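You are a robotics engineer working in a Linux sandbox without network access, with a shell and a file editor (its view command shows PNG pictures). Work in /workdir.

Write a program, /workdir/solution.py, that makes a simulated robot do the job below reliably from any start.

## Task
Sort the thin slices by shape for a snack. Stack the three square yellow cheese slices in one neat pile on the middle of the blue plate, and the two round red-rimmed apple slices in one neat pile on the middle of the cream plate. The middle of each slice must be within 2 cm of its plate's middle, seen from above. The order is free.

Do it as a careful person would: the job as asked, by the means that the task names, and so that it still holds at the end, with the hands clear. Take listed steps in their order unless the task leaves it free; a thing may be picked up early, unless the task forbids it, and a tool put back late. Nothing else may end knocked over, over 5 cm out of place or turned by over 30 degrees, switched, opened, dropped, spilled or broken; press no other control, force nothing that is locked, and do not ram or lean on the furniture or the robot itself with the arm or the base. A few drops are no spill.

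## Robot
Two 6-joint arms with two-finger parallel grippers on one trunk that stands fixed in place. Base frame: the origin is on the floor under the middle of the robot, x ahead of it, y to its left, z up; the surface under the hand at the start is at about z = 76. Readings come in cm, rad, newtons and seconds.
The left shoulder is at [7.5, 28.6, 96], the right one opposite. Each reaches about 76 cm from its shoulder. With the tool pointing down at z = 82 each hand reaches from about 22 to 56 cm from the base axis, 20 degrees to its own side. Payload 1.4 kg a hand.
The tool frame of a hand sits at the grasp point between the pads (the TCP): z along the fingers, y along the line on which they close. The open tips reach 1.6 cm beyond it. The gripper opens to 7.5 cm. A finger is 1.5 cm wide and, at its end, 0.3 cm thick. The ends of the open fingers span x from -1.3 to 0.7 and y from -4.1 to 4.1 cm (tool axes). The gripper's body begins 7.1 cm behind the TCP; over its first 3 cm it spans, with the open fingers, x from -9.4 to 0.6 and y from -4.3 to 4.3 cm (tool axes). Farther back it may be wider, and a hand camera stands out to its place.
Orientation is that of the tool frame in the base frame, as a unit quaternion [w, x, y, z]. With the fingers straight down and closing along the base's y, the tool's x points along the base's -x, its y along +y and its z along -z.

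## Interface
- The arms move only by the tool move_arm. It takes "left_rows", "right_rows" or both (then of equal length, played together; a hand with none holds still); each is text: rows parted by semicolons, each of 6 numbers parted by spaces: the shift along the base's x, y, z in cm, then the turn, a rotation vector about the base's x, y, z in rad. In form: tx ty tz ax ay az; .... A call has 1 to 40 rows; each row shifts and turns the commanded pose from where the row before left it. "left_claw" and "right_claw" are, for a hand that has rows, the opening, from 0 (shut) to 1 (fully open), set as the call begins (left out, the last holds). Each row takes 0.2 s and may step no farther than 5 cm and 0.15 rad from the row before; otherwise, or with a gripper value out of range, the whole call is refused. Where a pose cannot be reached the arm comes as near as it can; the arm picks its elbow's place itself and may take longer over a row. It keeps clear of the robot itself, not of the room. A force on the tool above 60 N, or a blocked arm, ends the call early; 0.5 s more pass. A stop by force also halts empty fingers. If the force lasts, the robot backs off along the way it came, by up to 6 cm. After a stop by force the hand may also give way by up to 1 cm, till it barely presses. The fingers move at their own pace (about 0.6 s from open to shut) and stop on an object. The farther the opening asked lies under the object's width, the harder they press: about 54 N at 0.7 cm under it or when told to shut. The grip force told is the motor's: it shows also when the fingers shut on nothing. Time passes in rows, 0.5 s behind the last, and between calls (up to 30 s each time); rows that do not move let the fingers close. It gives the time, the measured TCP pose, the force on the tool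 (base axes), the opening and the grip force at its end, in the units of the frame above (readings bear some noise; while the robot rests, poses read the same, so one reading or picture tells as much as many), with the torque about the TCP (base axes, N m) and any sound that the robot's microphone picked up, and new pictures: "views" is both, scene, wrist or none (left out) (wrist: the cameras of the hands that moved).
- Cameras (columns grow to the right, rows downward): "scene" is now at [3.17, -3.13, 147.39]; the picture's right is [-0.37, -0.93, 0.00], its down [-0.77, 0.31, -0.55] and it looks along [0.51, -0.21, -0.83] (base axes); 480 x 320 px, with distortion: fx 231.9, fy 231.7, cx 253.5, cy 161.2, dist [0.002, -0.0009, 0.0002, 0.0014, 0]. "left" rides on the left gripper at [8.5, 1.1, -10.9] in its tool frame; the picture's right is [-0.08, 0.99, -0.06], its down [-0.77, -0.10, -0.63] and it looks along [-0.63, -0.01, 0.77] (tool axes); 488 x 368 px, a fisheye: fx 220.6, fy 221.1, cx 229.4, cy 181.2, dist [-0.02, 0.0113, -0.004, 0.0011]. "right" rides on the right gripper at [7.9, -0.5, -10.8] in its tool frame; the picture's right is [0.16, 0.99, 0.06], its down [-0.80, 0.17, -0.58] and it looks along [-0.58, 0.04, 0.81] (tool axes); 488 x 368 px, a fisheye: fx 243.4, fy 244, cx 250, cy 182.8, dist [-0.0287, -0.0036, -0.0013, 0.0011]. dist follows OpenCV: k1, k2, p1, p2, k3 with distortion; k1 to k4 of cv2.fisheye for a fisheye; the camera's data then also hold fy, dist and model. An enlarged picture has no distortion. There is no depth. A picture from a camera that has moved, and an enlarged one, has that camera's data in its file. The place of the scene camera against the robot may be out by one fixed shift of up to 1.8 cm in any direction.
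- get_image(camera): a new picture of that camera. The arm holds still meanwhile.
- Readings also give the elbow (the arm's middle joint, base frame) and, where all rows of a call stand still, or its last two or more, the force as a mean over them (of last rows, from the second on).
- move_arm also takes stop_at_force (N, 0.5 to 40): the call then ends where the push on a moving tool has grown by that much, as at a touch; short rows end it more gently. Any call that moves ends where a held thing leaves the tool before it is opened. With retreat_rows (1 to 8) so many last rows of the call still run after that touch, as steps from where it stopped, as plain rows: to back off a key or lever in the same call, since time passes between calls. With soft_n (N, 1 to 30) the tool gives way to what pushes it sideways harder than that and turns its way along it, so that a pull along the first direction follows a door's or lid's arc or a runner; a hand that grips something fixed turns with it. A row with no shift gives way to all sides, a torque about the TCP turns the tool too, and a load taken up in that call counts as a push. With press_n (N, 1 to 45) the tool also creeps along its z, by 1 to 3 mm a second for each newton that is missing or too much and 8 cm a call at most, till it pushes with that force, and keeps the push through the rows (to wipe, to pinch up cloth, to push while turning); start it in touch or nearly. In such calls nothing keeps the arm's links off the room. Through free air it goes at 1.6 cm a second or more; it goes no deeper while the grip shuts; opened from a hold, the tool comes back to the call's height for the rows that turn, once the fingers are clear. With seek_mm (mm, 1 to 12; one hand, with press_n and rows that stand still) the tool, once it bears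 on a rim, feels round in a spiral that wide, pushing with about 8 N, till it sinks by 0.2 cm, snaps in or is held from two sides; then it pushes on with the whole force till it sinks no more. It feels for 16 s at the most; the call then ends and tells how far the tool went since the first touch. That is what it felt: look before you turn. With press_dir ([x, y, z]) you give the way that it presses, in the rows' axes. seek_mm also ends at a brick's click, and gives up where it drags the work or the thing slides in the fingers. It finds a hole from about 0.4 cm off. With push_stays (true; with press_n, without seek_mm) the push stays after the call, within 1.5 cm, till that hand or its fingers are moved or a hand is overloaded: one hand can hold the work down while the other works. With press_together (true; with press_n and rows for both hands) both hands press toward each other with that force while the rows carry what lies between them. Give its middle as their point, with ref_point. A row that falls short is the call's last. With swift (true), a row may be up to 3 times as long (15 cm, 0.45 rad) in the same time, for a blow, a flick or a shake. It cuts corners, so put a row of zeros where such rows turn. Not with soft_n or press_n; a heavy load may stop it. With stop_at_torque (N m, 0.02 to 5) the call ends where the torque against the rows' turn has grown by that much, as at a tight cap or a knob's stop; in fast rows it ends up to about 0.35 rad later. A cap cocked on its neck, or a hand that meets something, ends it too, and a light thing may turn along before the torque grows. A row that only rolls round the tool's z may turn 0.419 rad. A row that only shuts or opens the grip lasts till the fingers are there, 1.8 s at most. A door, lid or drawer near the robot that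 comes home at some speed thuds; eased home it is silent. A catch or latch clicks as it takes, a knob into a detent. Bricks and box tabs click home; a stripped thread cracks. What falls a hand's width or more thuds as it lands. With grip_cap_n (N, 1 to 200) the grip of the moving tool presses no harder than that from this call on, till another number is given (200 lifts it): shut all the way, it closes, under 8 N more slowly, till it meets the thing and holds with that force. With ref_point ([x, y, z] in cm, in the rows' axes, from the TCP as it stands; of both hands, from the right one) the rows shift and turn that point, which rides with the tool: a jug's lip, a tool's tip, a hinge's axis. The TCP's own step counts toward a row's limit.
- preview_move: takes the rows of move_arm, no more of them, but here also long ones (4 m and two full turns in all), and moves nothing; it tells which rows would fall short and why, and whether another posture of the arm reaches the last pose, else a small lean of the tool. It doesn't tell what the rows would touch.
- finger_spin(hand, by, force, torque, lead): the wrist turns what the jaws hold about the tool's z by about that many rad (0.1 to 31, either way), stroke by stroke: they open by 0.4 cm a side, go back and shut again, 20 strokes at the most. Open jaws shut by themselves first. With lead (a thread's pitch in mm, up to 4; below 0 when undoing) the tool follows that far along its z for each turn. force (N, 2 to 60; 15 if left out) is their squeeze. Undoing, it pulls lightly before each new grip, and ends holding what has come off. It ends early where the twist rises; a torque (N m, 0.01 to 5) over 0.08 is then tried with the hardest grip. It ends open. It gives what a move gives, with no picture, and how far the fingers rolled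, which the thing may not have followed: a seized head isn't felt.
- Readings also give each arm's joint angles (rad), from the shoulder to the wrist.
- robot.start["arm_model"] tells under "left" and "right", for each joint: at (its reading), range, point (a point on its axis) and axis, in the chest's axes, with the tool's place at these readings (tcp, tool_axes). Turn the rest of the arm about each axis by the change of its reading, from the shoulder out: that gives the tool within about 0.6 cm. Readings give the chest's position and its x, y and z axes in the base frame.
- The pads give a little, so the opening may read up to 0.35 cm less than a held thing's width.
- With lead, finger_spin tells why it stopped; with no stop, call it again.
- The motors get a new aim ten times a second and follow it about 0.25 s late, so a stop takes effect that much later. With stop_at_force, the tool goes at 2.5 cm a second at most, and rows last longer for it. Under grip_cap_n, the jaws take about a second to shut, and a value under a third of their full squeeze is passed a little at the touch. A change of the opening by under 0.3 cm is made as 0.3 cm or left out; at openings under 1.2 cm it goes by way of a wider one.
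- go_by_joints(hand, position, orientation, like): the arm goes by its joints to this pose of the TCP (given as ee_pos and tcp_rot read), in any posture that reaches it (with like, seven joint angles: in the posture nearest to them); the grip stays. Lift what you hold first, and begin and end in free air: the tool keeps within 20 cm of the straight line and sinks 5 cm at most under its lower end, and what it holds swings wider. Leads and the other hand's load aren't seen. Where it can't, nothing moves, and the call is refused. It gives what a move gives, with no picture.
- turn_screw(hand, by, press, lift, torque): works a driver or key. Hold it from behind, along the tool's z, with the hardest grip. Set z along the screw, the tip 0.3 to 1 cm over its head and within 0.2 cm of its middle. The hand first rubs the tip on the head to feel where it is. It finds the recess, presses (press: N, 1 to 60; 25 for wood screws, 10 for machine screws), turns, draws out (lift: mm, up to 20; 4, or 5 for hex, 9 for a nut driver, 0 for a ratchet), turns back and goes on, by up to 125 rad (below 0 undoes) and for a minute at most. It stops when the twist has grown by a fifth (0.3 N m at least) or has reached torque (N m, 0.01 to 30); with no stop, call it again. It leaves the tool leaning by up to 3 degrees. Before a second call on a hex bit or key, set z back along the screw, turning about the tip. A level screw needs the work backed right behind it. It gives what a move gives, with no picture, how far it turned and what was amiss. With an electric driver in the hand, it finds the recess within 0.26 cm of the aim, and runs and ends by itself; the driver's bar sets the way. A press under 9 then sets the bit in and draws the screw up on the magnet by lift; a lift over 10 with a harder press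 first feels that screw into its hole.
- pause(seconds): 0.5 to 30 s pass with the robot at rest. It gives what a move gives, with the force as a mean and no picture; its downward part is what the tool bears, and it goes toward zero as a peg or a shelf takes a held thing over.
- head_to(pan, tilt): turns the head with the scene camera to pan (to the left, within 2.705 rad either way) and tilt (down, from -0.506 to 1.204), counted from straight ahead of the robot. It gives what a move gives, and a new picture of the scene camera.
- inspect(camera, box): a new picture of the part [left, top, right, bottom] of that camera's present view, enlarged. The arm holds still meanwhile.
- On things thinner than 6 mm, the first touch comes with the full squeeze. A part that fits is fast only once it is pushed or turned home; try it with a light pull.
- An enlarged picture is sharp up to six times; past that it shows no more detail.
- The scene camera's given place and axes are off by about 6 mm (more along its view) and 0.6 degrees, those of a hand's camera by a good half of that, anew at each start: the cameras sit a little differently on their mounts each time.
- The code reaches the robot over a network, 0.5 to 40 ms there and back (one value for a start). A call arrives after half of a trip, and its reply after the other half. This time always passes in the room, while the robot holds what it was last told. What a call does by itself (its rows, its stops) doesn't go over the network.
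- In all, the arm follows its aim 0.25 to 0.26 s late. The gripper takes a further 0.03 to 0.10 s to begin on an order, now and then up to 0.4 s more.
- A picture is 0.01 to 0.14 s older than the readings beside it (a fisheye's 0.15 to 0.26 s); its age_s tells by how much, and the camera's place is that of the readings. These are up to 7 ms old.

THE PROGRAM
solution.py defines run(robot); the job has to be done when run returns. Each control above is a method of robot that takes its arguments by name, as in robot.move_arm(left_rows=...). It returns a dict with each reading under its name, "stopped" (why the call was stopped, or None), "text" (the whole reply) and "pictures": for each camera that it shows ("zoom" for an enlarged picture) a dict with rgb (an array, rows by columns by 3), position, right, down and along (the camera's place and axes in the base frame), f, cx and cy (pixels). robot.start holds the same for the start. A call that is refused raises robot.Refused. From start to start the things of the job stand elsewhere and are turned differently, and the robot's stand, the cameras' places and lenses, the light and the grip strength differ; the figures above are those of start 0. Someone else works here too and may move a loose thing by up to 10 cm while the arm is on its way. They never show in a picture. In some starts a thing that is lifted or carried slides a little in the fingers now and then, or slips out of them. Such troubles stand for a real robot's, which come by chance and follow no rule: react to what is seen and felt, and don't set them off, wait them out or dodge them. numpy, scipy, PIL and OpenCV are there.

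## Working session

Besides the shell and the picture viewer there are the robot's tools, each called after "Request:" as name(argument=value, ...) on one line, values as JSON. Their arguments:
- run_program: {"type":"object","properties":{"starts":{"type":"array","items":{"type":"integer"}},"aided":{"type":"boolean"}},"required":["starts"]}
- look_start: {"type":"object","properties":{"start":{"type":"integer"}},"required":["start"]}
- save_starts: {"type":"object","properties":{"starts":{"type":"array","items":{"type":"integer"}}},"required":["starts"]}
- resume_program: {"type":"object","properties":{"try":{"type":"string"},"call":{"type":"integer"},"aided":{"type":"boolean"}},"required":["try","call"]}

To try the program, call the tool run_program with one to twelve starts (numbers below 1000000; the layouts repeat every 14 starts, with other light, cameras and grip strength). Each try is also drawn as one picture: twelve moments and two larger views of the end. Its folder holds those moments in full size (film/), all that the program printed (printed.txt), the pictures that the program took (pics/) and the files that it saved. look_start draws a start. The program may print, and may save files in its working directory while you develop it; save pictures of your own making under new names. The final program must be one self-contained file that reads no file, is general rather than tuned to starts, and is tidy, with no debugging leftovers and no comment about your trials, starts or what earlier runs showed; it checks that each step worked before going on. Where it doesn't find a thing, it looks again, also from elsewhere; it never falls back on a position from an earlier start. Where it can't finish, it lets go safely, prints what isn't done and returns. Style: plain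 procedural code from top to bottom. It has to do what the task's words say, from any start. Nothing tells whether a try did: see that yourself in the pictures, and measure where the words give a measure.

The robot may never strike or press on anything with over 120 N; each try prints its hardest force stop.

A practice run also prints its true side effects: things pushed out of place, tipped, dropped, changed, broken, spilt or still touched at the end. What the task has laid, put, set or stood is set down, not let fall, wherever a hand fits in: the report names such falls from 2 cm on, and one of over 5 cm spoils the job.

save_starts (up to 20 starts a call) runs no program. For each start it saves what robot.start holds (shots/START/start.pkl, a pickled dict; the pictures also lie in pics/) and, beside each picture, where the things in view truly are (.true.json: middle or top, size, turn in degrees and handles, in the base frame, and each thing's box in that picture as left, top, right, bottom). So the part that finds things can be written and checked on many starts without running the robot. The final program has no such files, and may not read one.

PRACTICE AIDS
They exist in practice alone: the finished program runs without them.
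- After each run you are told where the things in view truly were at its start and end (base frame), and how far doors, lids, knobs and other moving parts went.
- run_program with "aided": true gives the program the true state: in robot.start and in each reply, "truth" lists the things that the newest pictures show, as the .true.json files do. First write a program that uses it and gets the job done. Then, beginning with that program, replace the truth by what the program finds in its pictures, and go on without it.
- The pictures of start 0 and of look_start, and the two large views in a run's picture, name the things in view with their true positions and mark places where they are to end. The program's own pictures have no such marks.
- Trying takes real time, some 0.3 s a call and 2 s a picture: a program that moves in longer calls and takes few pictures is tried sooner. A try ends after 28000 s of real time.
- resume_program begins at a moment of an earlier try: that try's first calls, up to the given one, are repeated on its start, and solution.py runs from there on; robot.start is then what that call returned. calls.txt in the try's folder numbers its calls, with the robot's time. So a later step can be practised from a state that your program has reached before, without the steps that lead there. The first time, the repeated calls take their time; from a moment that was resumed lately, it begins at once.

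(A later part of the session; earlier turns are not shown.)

```bash
cd /workdir && cat src/e_plan.py src/f_job.py
```

```text
# ---------------------------------------------------------------- planning

def strain(arm, pose):
    """How awkward a pose is, by the elbow's and wrist's angles and the deck's nearness; inf out of reach."""
    pos, rot = as_read(arm, pose)
    gap = np.linalg.norm(np.maximum((pos + BULK @ pose[1].T)[:, ::2] - DECK, 0), axis=1).min()
    wrist = pos + rot @ [-4.4, 0, -16.65] - arm["chest"] - [6, 30 * SIDE[arm["hand"]], 0]
    plane = turn(np.arctan2(wrist[1], wrist[0]) * UP)
    wrist, rot = wrist @ plane, plane.T @ rot
    lean = np.arctan2(rot[0, 2], -rot[2, 2])
    ahead, above = wrist[0] - 2 - 7.4 * np.sin(lean), wrist[2] + 7.4 * np.cos(lean)
    bend = 2 * np.arccos(min(np.hypot(ahead, above) / 51.6, 1))
    droop = np.pi / 2 + np.arctan2(above, ahead) - bend / 2 - lean
    front = np.array([np.cos(lean), 0, np.sin(lean)])
    roll = np.arctan2(front @ rot[:, 1], -front @ rot[:, 0])
    if not 0.35 < bend < 2.5 or droop > 1.7 or abs(roll) > 1.8 or gap < 1.5:
        return np.inf
    return (0.6 / bend) ** 2 + (roll / 1.2) ** 4 + (bend / 2.2) ** 8 + 10 * max(droop - 1.55, 0) + (3 / gap) ** 3


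def room(things, points, slope):
    """How far the lowest point is above the things; beside a thing its top falls off at this slope."""
    least = np.inf
    for thing in things:
        local = (points - thing["pos"]) @ thing["rot"]
        radius = np.hypot(local[:, 0], local[:, 1])
        if thing["kind"] == "cheese":
            beside = np.linalg.norm(np.maximum(np.abs(local[:, :2]) - CHEESE_HALF, 0), axis=1)
        else:
            beside = np.maximum(radius - (APPLE_RADIUS if thing["kind"] == "apple" else PLATE_RADIUS), 0)
        top = 0 if thing["kind"] in SLICES else np.interp(radius, *PLATE_PROFILE) - HEIGHT[thing["kind"]]
        least = min(least, np.min(local[:, 2] - top + slope * beside))
    return least


def crowding(things, pose):
    """How near the open gripper and its camera come to these things; inf where they would touch."""
    points = pose[0] + np.vstack([finger_outline(OPEN)[0], BULK[2:], LENS]) @ pose[1].T
    points[-5:, 2] -= [0.5, 0.5, 0.5, 0.5, 2.4]
    near = [thing for thing in things if apart(thing["pos"], pose[0]) < 26]
    if room(near, points, 4.0) < -0.15:
        return np.inf
    return 8 * max(0.15 - room(near, points, 0.6), 0)


def setbacks(arm, pose):
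    """The cost of a pose like those at which this arm has failed before."""
    return sum(3 for pos, rot in arm["failed"] if apart(pos, pose[0]) < 5 and np.trace(rot.T @ pose[1]) > 2.9)


def grasp_pose(thing, heading, pitch):
    """The tool's pose that takes a slice by its edges; for cheese, by the sides nearest the heading."""
    angle = heading - yaw_of(thing["rot"])
    if thing["kind"] == "cheese":
        angle = np.round(angle / (np.pi / 2)) * np.pi / 2
    frame = thing["rot"] @ turn(angle * UP)
    rot = tool_axes(0, pitch)
    shift = [0.75 * pitch, 0, TIP_GAP - HEIGHT[thing["kind"]]] - rot @ TIPS.mean(axis=0)
    return thing["pos"] + frame @ (shift + np.ptp(TIPS @ rot[2]) / 2 * UP), frame @ rot


def put_pose(held, top, yaw):
    """The tool's pose that lays the held slice flat, turned by yaw, the middle of its top at top."""
    rot = turn(yaw * UP) @ held["rot"].T
    return top - rot @ held["pos"], rot


def best_put(arm, held, top, pile_yaw, things):
    """The least cost and its yaw of laying the held slice there, cheese square with its pile."""
    options = [(np.inf, 0.0)]
    for step in range(24):
        yaw = (pile_yaw or 0.0) + step * np.pi / 12
        askew = 0 if pile_yaw is None or step % 12 == 0 else 1.2 if step % 6 == 0 else 8
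        pose = put_pose(held, top, yaw)
        options.append((askew + setbacks(arm, pose) + max(strain(arm, pose), strain(arm, raised(pose, 3.5))), yaw))
    others = [thing for thing in things if apart(thing["pos"], top) > 2.5]
    for cost, yaw in sorted(options):
        if cost < np.inf and crowding(others, put_pose(held, top, yaw)) < np.inf:
            return cost, yaw
    return np.inf, 0.0


def ways(arms, things, thing, top, pile_yaw):
    """Each arm's best way, at each lean of the tool, to take a slice and lay it at top."""
    others = [other for other in things if other is not thing]
    step = np.pi / 2 if thing["kind"] == "cheese" else np.pi / 12
    found = []
    for arm in arms:
        for pitch in np.radians(np.arange(-35, 41, 5)):
            grasps = []
            for heading in yaw_of(thing["rot"]) + np.arange(0, 6.2, step):
                pose = grasp_pose(thing, heading, pitch)
                cost = max(strain(arm, pose), strain(arm, raised(pose, HOVER)))
                if cost < np.inf:
                    grasps.append((cost + crowding(others, pose) + setbacks(arm, pose), heading, pose))
            for cost, heading, pose in sorted(grasps, key=lambda grasp: grasp[0])[:2]:
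                held = in_hand(pose, thing)
                put_cost, yaw = best_put(arm, held, top, pile_yaw, others)
                cost += put_cost + 4 * pitch ** 2 + (pitch / 0.62) ** 8
                if cost < np.inf:
                    found.append({"cost": cost, "arm": arm, "thing": thing, "heading": heading, "pitch": pitch,
                                  "grasp": pose, "put": put_pose(held, top, yaw)})
    return found


def plate_for(kind, things):
    return next((thing for thing in things if thing["kind"] == PLATE_FOR[kind]), None)


def lying_on(plate, things):
    return [thing for thing in things if thing["kind"] in SLICES and plate_under(thing, [plate])]


def free_spot(job, things, kind):
    """A clear place on the table, among where things have lain, that both hands reach well."""
    hull = cv2.convexHull(np.float32(job["table"]))
    spots = []
    for x, y in np.mgrid[-12:13:2, -20:21:2].reshape(2, -1).T + MIDDLE[:2]:
        if cv2.pointPolygonTest(hull, (x, y), True) > 3:
            top = np.array([x, y, HEIGHT[kind]])
            spots.append((apart(top, MIDDLE) + 10 * max(2 - clearance(things, top), 0), top))
    return min(spots, key=lambda spot: spot[0])[1]


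def clearance(things, top):
    """The gap between the things and the open fingers round a slice at this place."""
    return min([apart(top, thing["pos"]) - 4.3 - (3.9 if thing["kind"] in SLICES else PLATE_RADIUS)
                for thing in things], default=np.inf)


def next_place(job, things, kind):
    """Where the top of a kind's next slice belongs, and the yaw of the cheese under it."""
    plate = plate_for(kind, things)
    pile = [thing for thing in lying_on(plate, things) if thing["kind"] == "cheese" == kind]
    height = PLATE_FLOOR + (job["count"][kind] + 1) * HEIGHT[kind] - HEIGHT[plate["kind"]]
    return plate["pos"] + height * UP, yaw_of(pile[0]["rot"]) if pile and job["count"][kind] else None


def is_piled(job, kind):
    return job["count"][kind] >= SLICES[kind] and kind not in job["untidy"] | job["unsure"]


def loose_slices(job, things):
    """The slices that still have to be moved: all but the top of a tidy pile on their own plate."""
    return [thing for thing in things if thing["kind"] in SLICES and not is_piled(job, thing["kind"]) and
            (thing["kind"] in job["untidy"] or apart(thing["pos"], plate_for(thing["kind"], things)["pos"]) > 2.5)]


def plan(job, things, choices, arms):
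    """The best move of one of these slices: onto its pile, or first to a clear spot on the table."""
    loose = loose_slices(job, things)
    moves = []
    for thing in choices:
        kind, others = thing["kind"], [other for other in things if other is not thing]
        if any(other["kind"] in SLICES and apart(other["pos"], thing["pos"]) < 5
               and other["pos"][2] > thing["pos"][2] + 0.3 for other in others):
            continue
        blocked = lying_on(plate_for(kind, things), loose)
        in_the_way = plate_under(thing, things) is not None
        place, spot = next_place(job, others, kind), free_spot(job, others, kind)
        found = [] if blocked else [dict(way, spot=None) for way in ways(arms, things, thing, *place)]
        if in_the_way or (not blocked and apart(spot, thing["pos"]) > 5):
            there = dict(thing, pos=spot, rot=turn(0.3 * UP))
            onward = min([way["cost"] for way in ways(job["arms"], others, there, *place)], default=np.inf)
            onward = min(onward, 20) if in_the_way else onward
            found += [dict(way, spot=spot, cost=way["cost"] + onward + 2)
                      for way in ways(arms, things, thing, spot, None) if onward < np.inf]
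        moves += [dict(move, cost=move["cost"] - 30 * in_the_way) for move in found]
    for move in sorted(moves, key=lambda move: move["cost"])[:40]:
        grasp, put = move["grasp"], move["put"]
        if reachable(move["arm"], [raised(grasp, HOVER), grasp, raised(grasp, CARRY), raised(put, 3.5), put]):
            return move
    return None


def viewpoint(arms, point):
    """The arm and the pose in which fingertips are most easily held at this point, or None."""
    options = []
    for arm in arms:
        for heading, pitch in np.radians(np.mgrid[-75:76:15, -15:36:5].reshape(2, -1).T):
            rot = tool_axes(heading, pitch)
            pose = point - rot @ TIPS[0], rot
            options.append((strain(arm, raised(pose, 3.5)) + setbacks(arm, pose) + 4 * pitch ** 2, arm, pose))
    for cost, arm, pose in sorted(options, key=lambda option: option[0])[:20]:
        if cost < np.inf and reachable(arm, [raised(pose, 3.5), pose]):
            return arm, pose
    return None


# ---------------------------------------------------------------- moving a slice

def found_again(things, old, within):
    """The freshly seen thing of this kind nearest to where it was."""
    near = [thing for thing in things
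            if thing["fresh"] and thing["kind"] == old["kind"] and apart(thing["pos"], old["pos"]) < within]
    return min(near, key=lambda thing: apart(thing["pos"], old["pos"]), default=None)


def holding(arm):
    return arm["held"] is not None and 4.4 < arm["width"] < 6.9


def approach(job, things, move):
    """Hover over the slice and plan anew from what the hand sees, till that plan is the one at hand."""
    arm = move["arm"]
    for _ in range(3):
        hover = raised(move["grasp"], HOVER)
        if not glide(arm, hover):
            break
        things = look(arm, things)
        choices = [thing for thing in loose_slices(job, things)
                   if thing["fresh"] and apart(thing["pos"], move["thing"]["pos"]) < 5.5]
        move = plan(job, things, choices, [arm])
        if move is None:
            break
        if apart(move["grasp"][0], hover[0]) < 4 and np.trace(move["grasp"][1].T @ hover[1]) > 2.85:
            return things, move
    return things, None


def pick(things, move):
    """Lower the open fingers round the slice, looking at each step, and lift it.

    Returns the other things, or None if that fails.
    """
    arm, thing, grasp = move["arm"], move["thing"], move["grasp"]
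    if not glide(arm, raised(grasp, 3.0), 1.5):
        return None
    for height in (1.5, 0.0):
        for _ in range(4):
            if height == 0 and not settle(arm, raised(grasp, min(0.8, (tool_pose(arm)[0] - grasp[0])[2])), 1.3):
                return None
            if not settle(arm, raised(grasp, height)):
                return None
            things = look(arm, things)
            thing = found_again(things, thing, 1.5)
            if thing is None:
                return None
            grasp = grasp_pose(thing, move["heading"], move["pitch"])
            if is_at(arm, raised(grasp, height), 1.6):
                break
        if not is_at(arm, raised(grasp, height), 3.0):
            return None
    arm["held"] = in_hand(tool_pose(arm), thing)
    arm["held"]["pos"][1] = 0
    set_fingers(arm, 0.0)
    if not holding(arm):
        return None
    things = look(arm, [other for other in things if other is not thing])
    return things if rise(arm, CARRY + TIP_GAP) and holding(arm) else None


def yaw_under(arm, top, yaw):
    """The yaw of the cheese under this place, from the part of it that the held slice leaves in view."""
    fits = [measure(arm["camera"], "cheese", top - HEIGHT["cheese"] * UP, turn((yaw + by) * UP), 0.005, 0.1)
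            for by in (0, -0.2, 0.2)]
    fits = [fit for fit in fits if fit["seen"] > 0.25 and fit["support"] > 0.75 and apart(fit["pos"], top) < 1.5]
    return yaw_of(max(fits, key=lambda fit: fit["merit"])["rot"]) if fits else yaw


def carry(job, arm, things, spot):
    """Bring the held slice over its pile, or over a spot on the table, as the hand now sees it.

    Returns the things and the place and yaw to lay it at, or no place if it can't be laid there.
    """
    kind = arm["held"]["kind"]
    top, pile_yaw = next_place(job, things, kind) if spot is None else (spot, None)
    sure = False
    for _ in range(5):
        cost, yaw = best_put(arm, arm["held"], top, pile_yaw, things)
        if cost == np.inf:
            break
        over = put_pose(arm["held"], top * [1, 1, 0] + (CARRY + HEIGHT[kind]) * UP, yaw)
        miss = difference(over, tool_pose(arm))
        if sure and np.linalg.norm(miss[:3]) < 3.5 and np.linalg.norm(miss[3:]) < 0.3:
            return things, (top, yaw)
        if not (glide(arm, over, 2.5) and holding(arm)):
            break
        things = look(arm, things)
        if spot is None:
            top, sure = next_place(job, things, kind)[0], plate_for(kind, things)["fresh"]
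            pile_yaw = None if pile_yaw is None else yaw_under(arm, top, pile_yaw)
        else:
            top, sure = top if clearance(things, top) > 0.3 else free_spot(job, things, kind), True
    return things, None


def lay_down(arm, things, top, yaw):
    """Lower the held slice to this place, following the plate if it is on one. None if that fails."""
    plate = plate_under({"pos": top}, things)
    over = put_pose(arm["held"], top, yaw)
    if not glide(arm, raised(over, (tool_pose(arm)[0] - over[0])[2]), 1.5):
        return None
    for height in (1.4, PUT_GAP):
        for _ in range(3):
            if not (settle(arm, raised(put_pose(arm["held"], top, yaw), height)) and holding(arm)):
                return None
            things = look(arm, things)
            seen = plate and found_again(things, plate, 15)
            if seen:
                if apart(seen["pos"], plate["pos"]) > 1.5:
                    return None
                top, plate = top + seen["pos"] - plate["pos"], seen
            if is_at(arm, raised(put_pose(arm["held"], top, yaw), height), 2.0):
                break
    return things


def let_go(arm):
    set_fingers(arm, 1.0)
    arm["held"] = None
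    rise(arm, HOVER)


def is_tidy(thing, plate):
    return (PLATE_FOR[thing["kind"]] == plate["kind"] and apart(thing["pos"], plate["pos"]) < TIDY
            and thing["rot"][2, 2] > np.cos(1.5 * FLAT))


def put(job, arm, things, spot):
    """Lay the held slice where it is meant to go, or failing that on the table; tells if it is there."""
    kind, meant = arm["held"]["kind"], spot
    for attempt in range(5):
        things, place = carry(job, arm, things, spot)
        around = place and lay_down(arm, things, *place)
        if around is not None:
            laid = in_world(tool_pose(arm), arm["held"])
            let_go(arm)
            things = look(arm, [laid] + around)
            laid, plate = found_again(things, laid, 3.0), plate_for(kind, things)
            if spot is None:
                job["count"][kind] += 1
                if not (laid and plate["fresh"] and is_tidy(laid, plate)):
                    job["unsure"].add(kind)
            return laid is not None and spot is meant
        if not holding(arm):
            break
        rise(arm, CARRY + TIP_GAP)
        if place is None or attempt > 1:
            spot = free_spot(job, things, kind)
    return False


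def give_back(arm, things):
    """Let go of what the hand may hold, just above whatever lies under it."""
    if holding(arm):
        held = in_world(tool_pose(arm), arm["held"])
        underside = held["pos"] + (outline(held["kind"])[0] - HEIGHT[held["kind"]] * UP) @ held["rot"].T
        others = [thing for thing in things if apart(thing["pos"], held["pos"]) > 0.5 or thing["kind"] not in SLICES]
        gap = min(underside[:, 2].min(), room(others, underside, 4.0))
        settle(arm, raised(tool_pose(arm), -max(gap - 0.3, 0)), 2.0)
    if arm["held"]:
        let_go(arm)


def make_move(job, things, move):
    """Take one slice to its place, noting what fails, and leave the hand empty and parked."""
    arm = move["arm"]
    things, closer = approach(job, things, move)
    others = closer and pick(things, closer)
    move = closer or move
    plate = plate_under(move["thing"], things)
    job["unsure"] |= {kind for kind in SLICES if plate and PLATE_FOR[kind] == plate["kind"]}
    if others is None:
        arm["failed"].append(move["grasp"])
    elif not put(job, arm, others, move["spot"]) and arm["held"] is None:
        arm["failed"].append(move["put"])
    give_back(arm, things)
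    park(arm)


# ---------------------------------------------------------------- the job

def inspect_pile(job, things, kind):
    """Look closely at a plate with an empty hand: count its pile by height and see if it is tidy."""
    view = viewpoint(job["arms"], plate_for(kind, things)["pos"] * [1, 1, 0] + (PILE_TOP + 2) * UP)
    if view is None:
        return things
    arm, pose = view
    for height in (3.5, 0.0):
        glide(arm, raised(pose, height))
        things = look(arm, things)
    park(arm)
    plate = plate_for(kind, things)
    pile = [thing for thing in things
            if thing["fresh"] and thing["kind"] == kind and apart(thing["pos"], plate["pos"]) < 2.5]
    if plate["fresh"]:
        floor = plate["pos"][2] - HEIGHT[plate["kind"]] + PLATE_FLOOR
        job["count"][kind] = max([max(1, round((top["pos"][2] - floor) / HEIGHT[kind])) for top in pile], default=0)
        job["unsure"].discard(kind)
        job["untidy"].discard(kind)
        if not all(is_tidy(top, plate) for top in pile):
            job["untidy"].add(kind)
    return things


def search(job, things):
    """Add what the hands' cameras find from several places over the table."""
    for x, y in HAND_VIEWS:
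        view = viewpoint(job["arms"], np.array([x, y, HOVER + 2]))
        if view:
            glide(*view)
            things = look(view[0], things)
            park(view[0])
    return things


def doubts(job, things):
    """The kinds whose plate isn't found, or whose slices aren't where they were left or don't add up."""
    kinds = set(job["unsure"])
    for kind, total in SLICES.items():
        plate = plate_for(kind, things)
        gaps = [apart(thing["pos"], plate["pos"]) for thing in things if plate and thing["kind"] == kind]
        piled = sum(gap < 1.5 for gap in gaps)
        if piled != min(job["count"][kind], 1) or job["count"][kind] + len(gaps) - piled != total \
                or any(1.5 <= gap < 3.5 for gap in gaps):
            kinds.add(kind)
    return kinds


def take_stock(robot, job):
    """Find the plates and slices, looking harder while in doubt. None if a plate isn't found."""
    things = survey(robot, job["arms"], [], HEAD_VIEWS[:1])
    if doubts(job, things):
        things = survey(robot, job["arms"], things, HEAD_VIEWS[1:])
    if not all(plate_for(kind, things) for kind in SLICES):
        things = search(job, things)
    if not all(plate_for(kind, things) for kind in SLICES):
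        return None
    job["unsure"] = doubts(job, things)
    for kind in sorted(job["unsure"]):
        things = inspect_pile(job, things, kind)
    if not loose_slices(job, things) and not all(is_piled(job, kind) for kind in SLICES):
        things = search(job, things)
    for thing in things:
        job["table"] += list((thing["pos"] + outline(thing["kind"])[0][::8] @ thing["rot"].T)[:, :2])
    return things


def run(robot):
    arms = [new_arm(robot, hand) for hand in SIDE]
    job = {"arms": arms, "count": dict.fromkeys(SLICES, 0), "untidy": set(), "unsure": set(), "table": []}
    things, stuck = [], 0
    try:
        for arm in arms:
            calibrate(arm, robot.start["pictures"][arm["hand"]])
            park(arm)
        for moves in range(MOST_MOVES + 1):
            things = take_stock(robot, job)
            if moves == MOST_MOVES or stuck == 3 or all(is_piled(job, kind) for kind in SLICES):
                break
            move = things and plan(job, things, loose_slices(job, things), arms)
            stuck = 0 if move else stuck + 1
            if move:
                make_move(job, things, move)
    except robot.Refused as refusal:
        print("Stopped, a call was refused:", refusal)
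        for arm in arms:
            arm["aim"] = arm["read"]
            give_back(arm, things or [])
            park(arm)
    for kind, total in SLICES.items():
        if is_piled(job, kind):
            print(f"Done: {total} {kind} slices are piled on the {PLATE_FOR[kind]} plate.")
        else:
            print(f"Not done: no tidy pile of {total} {kind} slices was seen on the {PLATE_FOR[kind]} plate "
                  f"({job['count'][kind]} counted there).")
```

```bash
cd /workdir && for f in dev.py ed.py summ.sh calls.py why.py rp.py tplan.py t8.py; do echo "=== $f"; cat $f; done; ls runs; nproc; free -g
```

```text
=== dev.py

import pickle as _pk, time as _tm, copy as _cp, traceback as _tb
np.set_printoptions(precision=2,suppress=True,linewidth=220)
_LOG=[]; _LOOKS=[]; _T=[0]
class _Log:
    def __init__(s,r): s.r=r; s.start=r.start; s.Refused=r.Refused; _LOG.append(('start',{},r.start))
    def __getattr__(s,n):
        def f(**k):
            o=getattr(s.r,n)(**k); _LOG.append((n,k,o)); _T[0]=o.get('time_s',_T[0])
            if o.get('stopped') or (n=='move_arm' and 'out of reach' in o['text']) or 'sound' in o['text'].lower(): print('   !!',len(_LOG)-1,n,o.get('stopped'),' | '.join(l for l in o['text'].split('\n') if not l.startswith(('left_','right_','chest','head','truth')))[:400])
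            if n=='preview_move' and 'every row' not in o['text']: print('   preview',o['text'][:400].replace('\n',' | '))
            return o
        return f
def _fmt(t):
    return '%s(%.1f,%.1f,%.2f y%.0f t%.0f s%.2f v%.1f r%.0f)'%(t['kind'][:2],*t['pos'],np.degrees(yaw_of(t['rot']))%180 if t['kind']=='cheese' else 0,np.degrees(np.arccos(min(1,t['rot'][2,2]))),t.get('support',0),t.get('seen',0),t.get('range',0))
def _state(arm): return _cp.deepcopy({k:v for k,v in arm.items() if k!='robot'})
_look=look
def look(arm,known):
    before=_state(arm); t0=_tm.time(); o=_look(arm,known); n=len(_LOG)-1
    _LOOKS.append(dict(n=n,before=before,after=_state(arm),known=_cp.deepcopy(known),out=_cp.deepcopy(o)))
    p,R=tool_pose(arm); h=arm['held']
    print(' look',n,'%.0fs'%_T[0],arm['hand'][0],'tip',np.r_[(p+R@TIPS[0])[:2],tip_height((p,R))],'hd %.0f pt %.0f'%(np.degrees(heading_of(R)),np.degrees(np.arctan2(-R[2,0],-R[2,2]))),'off %.2f'%arm['offset'][2],'skew',np.degrees(turn_vector(arm['skew']))[:2],'w %.2f'%arm['width'],
          ('held',h['pos'],np.degrees((R@h['rot'][:,2])@turn(heading_of(R)*UP))[:2]) if h else '')
    print('      ',' '.join(_fmt(t) for t in o if t['fresh']))
    return o
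_survey=survey
def survey(*a):
    o=_survey(*a); print('SURVEY',len(_LOG)-1,' '.join(_fmt(t) for t in o)); return o
_plan=plan
def plan(*a):
    t0=_tm.process_time(); m=_plan(*a)
    print('PLAN %.1fs'%(_tm.process_time()-t0),m and (m['arm']['hand'],_fmt(m['thing']),'cost %.1f hd %.0f pitch %.0f puthd %.0f'%(m['cost'],np.degrees(heading_of(m['grasp'][1])),np.degrees(m['pitch']),np.degrees(heading_of(m['put'][1]))),m['spot'])); return m
_sf=set_fingers
def set_fingers(arm,o):
    _sf(arm,o); print(' fingers',len(_LOG)-1,o,'->',arm['width'],_LOG[-1][2][arm['hand']+'_finger_force'])
_ip=inspect_pile
def inspect_pile(job,things,kind):
    print('INSPECT',kind); o=_ip(job,things,kind); pl=plate_for(kind,o); print(' pile',kind,job['count'],job['untidy'],job['unsure'],[t['pos']-pl['pos']+[0,0,1.83] for t in lying_on(pl,o)]); return o
_it=is_tidy
def is_tidy(t,pl):
    o=_it(t,pl); print(' TIDY',o,t['kind'],t['pos']-pl['pos']+[0,0,1.83],'yaw %.0f'%(np.degrees(yaw_of(t['rot']))%180)); return o
_yu=yaw_under
def yaw_under(arm,top,yaw):
    o=_yu(arm,top,yaw); print(' yaw_under %.1f -> %.1f'%(np.degrees(yaw),np.degrees(o))); return o
_st=settle
def settle(arm,pose,slack=1.0):
    n=len(_LOG); o=_st(arm,pose,slack)
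    if len(_LOG)-n>4 or not o: print('   settle',n,len(_LOG)-n,o,difference(pose,tool_pose(arm))*np.repeat([1,57],3),[_LOG[i][2][arm['hand']+'_ft_force'][2] for i in range(n,len(_LOG))])
    return o
for _n in ('approach','pick','carry','lay_down','put','search'):
    def _w(f,n):
        def g(*a):
            o=f(*a); bad=(o is None) or (o is False) or (isinstance(o,tuple) and o[1] is None)
            if bad or n=='search': print('FAIL' if bad else 'DID',n,len(_LOG)-1)
            return o
        return g
    globals()[_n]=_w(globals()[_n],_n)
_run=run
def run(robot):
    L=_Log(robot)
    try: _run(L)
    except Exception: print(_tb.format_exc()); print('CRASH')
    finally: print('END calls',len(_LOG),'time',_T[0]); print(' '*3000); _pk.dump((_LOG,_LOOKS),open('log.pkl','wb'))
=== ed.py
def sub(f,a,b):
    s=open(f).read(); assert s.count(a)==1,(f,a,s.count(a)); open(f,'w').write(s.replace(a,b))
A,B,Cc,D,E,F='src/a_head.py','src/b_vision.py','src/c_arm.py','src/d_look.py','src/e_plan.py','src/f_job.py'
=== summ.sh
#!/bin/bash
for d in "$@"; do echo "=== $d"; grep -E "^PLAN|FAIL|DID|!!|INSPECT| pile|TIDY|fingers [0-9]+ 0|settle|Done|Not done|END|CRASH|Error|yaw_under" $d/printed.txt | cut -c1-${W:-170}; done
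=== calls.py
import sys,pickle,glob,numpy as np
from lib import *
LOG,LK=pickle.load(open(glob.glob(f'/workdir/runs/{sys.argv[1]}*/log.pkl')[0],'rb'))
aim={h:np.array(LOG[0][2][h+'_ee_pos'],float) for h in ('left','right')}
for i,(n,k,o) in enumerate(LOG):
    hs=[h for h in aim if h+'_rows' in k and n=='move_arm']
    for h in hs:
        R=np.array([[float(v) for v in r.split()] for r in k[h+'_rows'].split(';')]); aim[h]=aim[h]+R[:,:3].sum(0)
        if o['stopped'] or 'out of reach' in o['text']: aim[h]=np.array(o[h+'_ee_pos'],float)
        if int(sys.argv[2])<=i<=int(sys.argv[3]):
            extra=[l for l in o['text'].split('\n') if not l.startswith(('left_','right_','chest','head','truth','time','left joints','right joints'))]
            print(i,'%.1f'%o['time_s'],h[0],len(R),R.sum(0)[:3],'pos',np.array(o[h+'_ee_pos']),'aim-pos',aim[h]-o[h+'_ee_pos'],'F',o[h+'_ft_force'],'w',o[h+'_width'],o[h+'_finger_force'],{a:b for a,b in k.items() if 'rows' not in a} or '',str(extra)[:200] if extra else '')
=== why.py
from rp import *
import lib
G=lib.__dict__
old=G['looks_right']
def lr(cam,thing):
    o=old(cam,thing); kind=thing['kind']
    if thing['support']>.55 and thing['seen']>.3:
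        arms = outline(kind)[0] @ thing["rot"].T
        pixels = project(cam, thing["pos"] + arms[:, None] * np.c_[[0.5, 0.75, 0.85, 1.0, 1.04, 1.08, 1.15]])
        rings = np.log(sample(cam["image"], pixels) + 10)[in_view(cam, pixels).all(axis=1)]
        if len(rings)<4: return o
        inside = np.median(rings[:, 2], axis=0); contrast = inside - np.median(rings[:, 6], axis=0)
        yellow = (inside[0] + inside[1]) / 2 - inside[2]
        red_rim = np.median((rings[:, 3:6, 0] - rings[:, 3:6, 1]).max(axis=1)) - (inside[0] - inside[1])
        ev=np.percentile(np.ptp(rings[:, :2] - inside, axis=2), 70)
        print('   ',o,kind,thing['pos'],'up %.2f sup %.2f seen %.2f rng %.0f yel %.2f red %.2f even %.2f'%(thing['rot'][2,2],thing['support'],thing['seen'],thing['range'],yellow,red_rim,ev),contrast,np.exp(inside).round())
    return o
G['looks_right']=lr
LOG,LK=load(sys.argv[1])
for L in LK:
    if str(L['n']) in sys.argv[2:]:
        print(L['n']); replay(LOG,L)
=== rp.py
from lib import *
import copy,sys
def load(run):
    return pickle.load(open(glob.glob(f'/workdir/runs/{run}*/log.pkl')[0],'rb'))
def replay(LOG,L):
    reply=LOG[L['n']][2]
    class R:
        def move_arm(s,**k): return reply
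        def get_image(s,**k): return reply
    arm=copy.deepcopy(L['before']); arm['robot']=R()
    out=look(arm,copy.deepcopy(L['known']))
    return arm,out,hand_camera(arm,reply['pictures'][arm['hand']])
def pic(LOG,L,redo=False,k=2,crop=None):
    if redo: arm,out,cam=replay(LOG,L)
    else: arm,out=L['after'],L['out']; cam=hand_camera(arm,LOG[L['n']][2]['pictures'][arm['hand']])
    im=cv2.resize(np.clip(cam['rgb'][:,:,::-1]*(200/np.percentile(cam['rgb'],99)),0,255).astype(np.uint8),None,fx=k,fy=k,interpolation=cv2.INTER_CUBIC)
    draw(cam,[t for t in out if t['fresh']],k,(0,255,0),im); 
    p,R=tool_pose(arm); h=arm['held']
    if h: draw(cam,[dict(kind=h['kind'],pos=p+R@h['pos'],rot=R@h['rot'])],k,(255,0,255),im)
    if crop: im=im[crop[1]*k:crop[3]*k,crop[0]*k:crop[2]*k].copy()
    cv2.putText(im,str(L['n']),(5,25),0,.8,(255,255,255),2)
    return im
def sheet(ims,c=2,name='o.png'):
    ims=ims+[ims[0]*0]*(-len(ims)%c); cv2.imwrite(name,np.vstack([np.hstack(ims[i:i+c]) for i in range(0,len(ims),c)]))
if __name__=='__main__':
    LOG,LK=load(sys.argv[1]); ns=[int(a) for a in sys.argv[2:] if a.isdigit()]
    sheet([pic(LOG,L,'redo' in sys.argv,2,None if 'full' in sys.argv else (70,20,430,290)) for L in LK if L['n'] in ns],2 if 'full' in sys.argv or len(ns)<5 else 3)
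=== tplan.py
from lib import *
import sys,time,lib
from multiprocessing import Pool
class R:
    def __init__(s,st): s.start=st
    def preview_move(s,**k): return {'text':'every row is in reach'}
def sim(a):
    s,seed=a
    st=pickle.load(open(f'shots/{s}/start.pkl','rb')); arms=[new_arm(R(st),h) for h in SIDE]
    things=truth(s)
    for t in things: t['pos'][2]=HEIGHT[t['kind']]; t['fresh']=True
    note=''
    if seed:
        rng=np.random.default_rng(seed*100+s)
        while 1:
            t=things[rng.integers(len(things))]; a=rng.uniform(0,6.3); p=t['pos']+rng.uniform(7,10)*np.array([np.cos(a),np.sin(a),0])
            r=lambda t: 4 if t['kind'] in SLICES else 9.6
            if p[0]-r(t)>18 and all(apart(p,o['pos'])>r(o)+r(t)+.5 for o in things if o is not t): t['pos']=p; note='%s->%s'%(t['kind'],p[:2]); break
    job={"arms": arms, "count": dict.fromkeys(SLICES, 0), "untidy": set(), "unsure": set(), "table": []}
    for thing in things: job["table"] += list((thing["pos"] + outline(thing["kind"])[0][::8] @ thing["rot"].T)[:, :2])
    out=[]
    for i in range(12):
        if all(is_piled(job,k) for k in SLICES): break
        m=plan(job,things,loose_slices(job,things),arms)
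        if m is None: out.append('STUCK '+str([(t['kind'],t['pos'][:2],round(np.degrees(yaw_of(t['rot'])))) for t in loose_slices(job,things)])); break
        t=m['thing']; new=dict(in_world(m['put'],in_hand(m['grasp'],t)),fresh=True); k=t['kind']
        things=[o for o in things if o is not t and not (m['spot'] is None and o['kind']==k and apart(o['pos'],new['pos'])<1)]+[new]
        if m['spot'] is None: job['count'][k]+=1
        out.append('%s%s%s p%.0f h%.0f c%.1f'%(m['arm']['hand'][0],k[0].upper(),'*' if m['spot'] is not None else '',np.degrees(m['pitch']),np.degrees(heading_of(m['grasp'][1])),m['cost']))
    return '%d %s | '%(s,note)+', '.join(out)
if __name__=='__main__':
    with Pool(8) as p:
        for r in p.imap(sim,[(s,seed) for seed in range(int(sys.argv[1]),int(sys.argv[2])) for s in range(14)]): print(r)
=== t8.py
from t6 import *
import lib
G=lib.__dict__
def ev(**k):
    G.update(k); v=[]
    for run,kind,b,LOG,L in C:
        if kind!='cheese': continue
        L['before'].update(looked_from=None)
        arm,out,cam=replay(LOG,L); pos,rot=tool_pose(arm)
        t=min([t for t in out if t['kind']==kind],key=lambda t:apart(t['pos'],pos))
        tips=pos+np.array([[.68,3.9,1.67],[.68,-3.9,1.67]])@rot.T
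        v.append((tips[:,2].min()-(t['pos'][2]-.8),t['support']))
    v=np.array(v); print(k,'mean %.2f sd %.2f'%(v[:,0].mean(),v[:,0].std()),v[:,0],v[:,1])
H=np.array([2.88,2.58])
ev(CHEESE_HALF=H,SHOW=-99)
for o in (.25,.4,.6,.99):
    for l in (.15,.22): ev(SHOW=2,OUTER=o,LAST=l)
002_start0
003_start3
007_start1
007_start6
008_start1
008_start6
008_start9
009_start0
010_start1
010_start2
010_start3
010_start4
011_start0
011_start1
012_start6
013_start10
013_start12
013_start2
013_start6
2
               total        used        free      shared  buff/cache   available
Mem:               3           0           3           0           0           3
Swap:              0           0           0
```

```bash
cd /workdir && cat lib.py t6.py; ls -la runs/010_start1 runs/013_start6 | head -40; ls runs/013_start6/pics | head; cat runs/013_start6/pics/$(ls runs/013_start6/pics | grep json | sed -n 5p)
```

```text
import glob
for f in sorted(glob.glob('/workdir/src/*.py')): exec(compile(open(f).read(),f,'exec'))
import pickle,json
np.set_printoptions(precision=2,suppress=True,linewidth=220)
def truth(s):
    seen={}
    for c in ['scene','left','right']:
        for t in json.load(open(f'/workdir/shots/{s}/pics/000_{c}.true.json'))['things']:
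            seen[tuple(t['centre'])]=t
    return conv(seen.values())
def conv(ts):
    out=[]; ts=list(ts)
    pl=sorted([t for t in ts if 'plate' in t['name']],key=lambda t:-t['centre'][1])
    for t in ts:
        k='cheese' if 'cheese' in t['name'] else 'apple' if 'apple' in t['name'] else ('blue' if t is pl[0] else 'cream')
        out.append(dict(kind=k,pos=np.array([*t['centre'][:2],t['foot_top_z'][1]]),rot=turn(np.radians(t['yaw'])*UP)))
    return out
def draw(cam,things,k=2,col=(0,255,0),im=None):
    if im is None: im=cv2.resize(cam['rgb'][:,:,::-1],None,fx=k,fy=k,interpolation=cv2.INTER_CUBIC)
    for t in things:
        P=t['pos']+outline(t['kind'])[0]@t['rot'].T
        for p in project(cam,P): cv2.circle(im,tuple(np.round((p+.5)*k-.5).astype(int).tolist()),1,col,-1)
    return im
def tool(r,h):
    q=r[h+'_tcp_rot']; return np.array(r[h+'_ee_pos'],float),Rotation.from_quat([*q[1:],q[0]]).as_matrix()
from rp import *
import re
C=[]
for run in sorted(glob.glob('runs/010_*')):
    LOG,LK=pickle.load(open(run+'/log.pkl','rb'))
    for l in open(run+'/printed.txt'):
        if l.startswith('CONTACT'):
            w=l.split(); n=int(w[1]); L=[L for L in LK if L['n']==n][0]
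            C.append((run,w[2],float(re.search(r'\[ ?([-\d.]+)',l).group(1)),LOG,L))
if __name__=='__main__':
    ims=[]
    for run,k,b,LOG,L in sorted([c for c in C if c[1]=='cheese'],key=lambda c:c[2])[:9]:
        arm=L['after']; cam=hand_camera(arm,LOG[L['n']][2]['pictures'][arm['hand']])
        t=min(L['out'],key=lambda t:apart(t['pos'],tool_pose(arm)[0])); x,y=project(cam,t['pos']).astype(int)
        im=pic(LOG,L,False,5,(x-65,y-55,x+65,y+50)); cv2.putText(im,'%s %.2f'%(run[-6:],b),(200,25),0,.8,(255,255,255),2); ims.append(im)
    sheet(ims,3)
runs/010_start1:
total 16100
drwxr-xr-x  2 agent agent     4096 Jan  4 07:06 .
drwxr-xr-x 21 agent agent     4096 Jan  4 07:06 ..
-rw-r--r--  1 agent agent     4197 Jan  1  1970 calls.txt
-rw-r--r--  1 agent agent  1242371 Jan  1  1970 film.png
-rw-r--r--  1 agent agent 15163535 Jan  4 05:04 log.pkl
-rw-r--r--  1 agent agent     6767 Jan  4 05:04 printed.txt
-rw-r--r--  1 agent agent    48562 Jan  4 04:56 solution.py

runs/013_start6:
total 1456
drwxr-xr-x  2 agent agent    4096 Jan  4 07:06 .
drwxr-xr-x 21 agent agent    4096 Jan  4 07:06 ..
-rw-r--r--  1 agent agent   11289 Jan  1  1970 calls.txt
-rw-r--r--  1 agent agent 1375800 Jan  1  1970 film.png
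-rw-r--r--  1 agent agent   34774 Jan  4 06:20 printed.txt
-rw-r--r--  1 agent agent   54237 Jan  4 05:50 solution.pyls: cannot access 'runs/013_start6/pics': No such file or directory
ls: cannot access 'runs/013_start6/pics': No such file or directory
cat: runs/013_start6/pics/: No such file or directory
```

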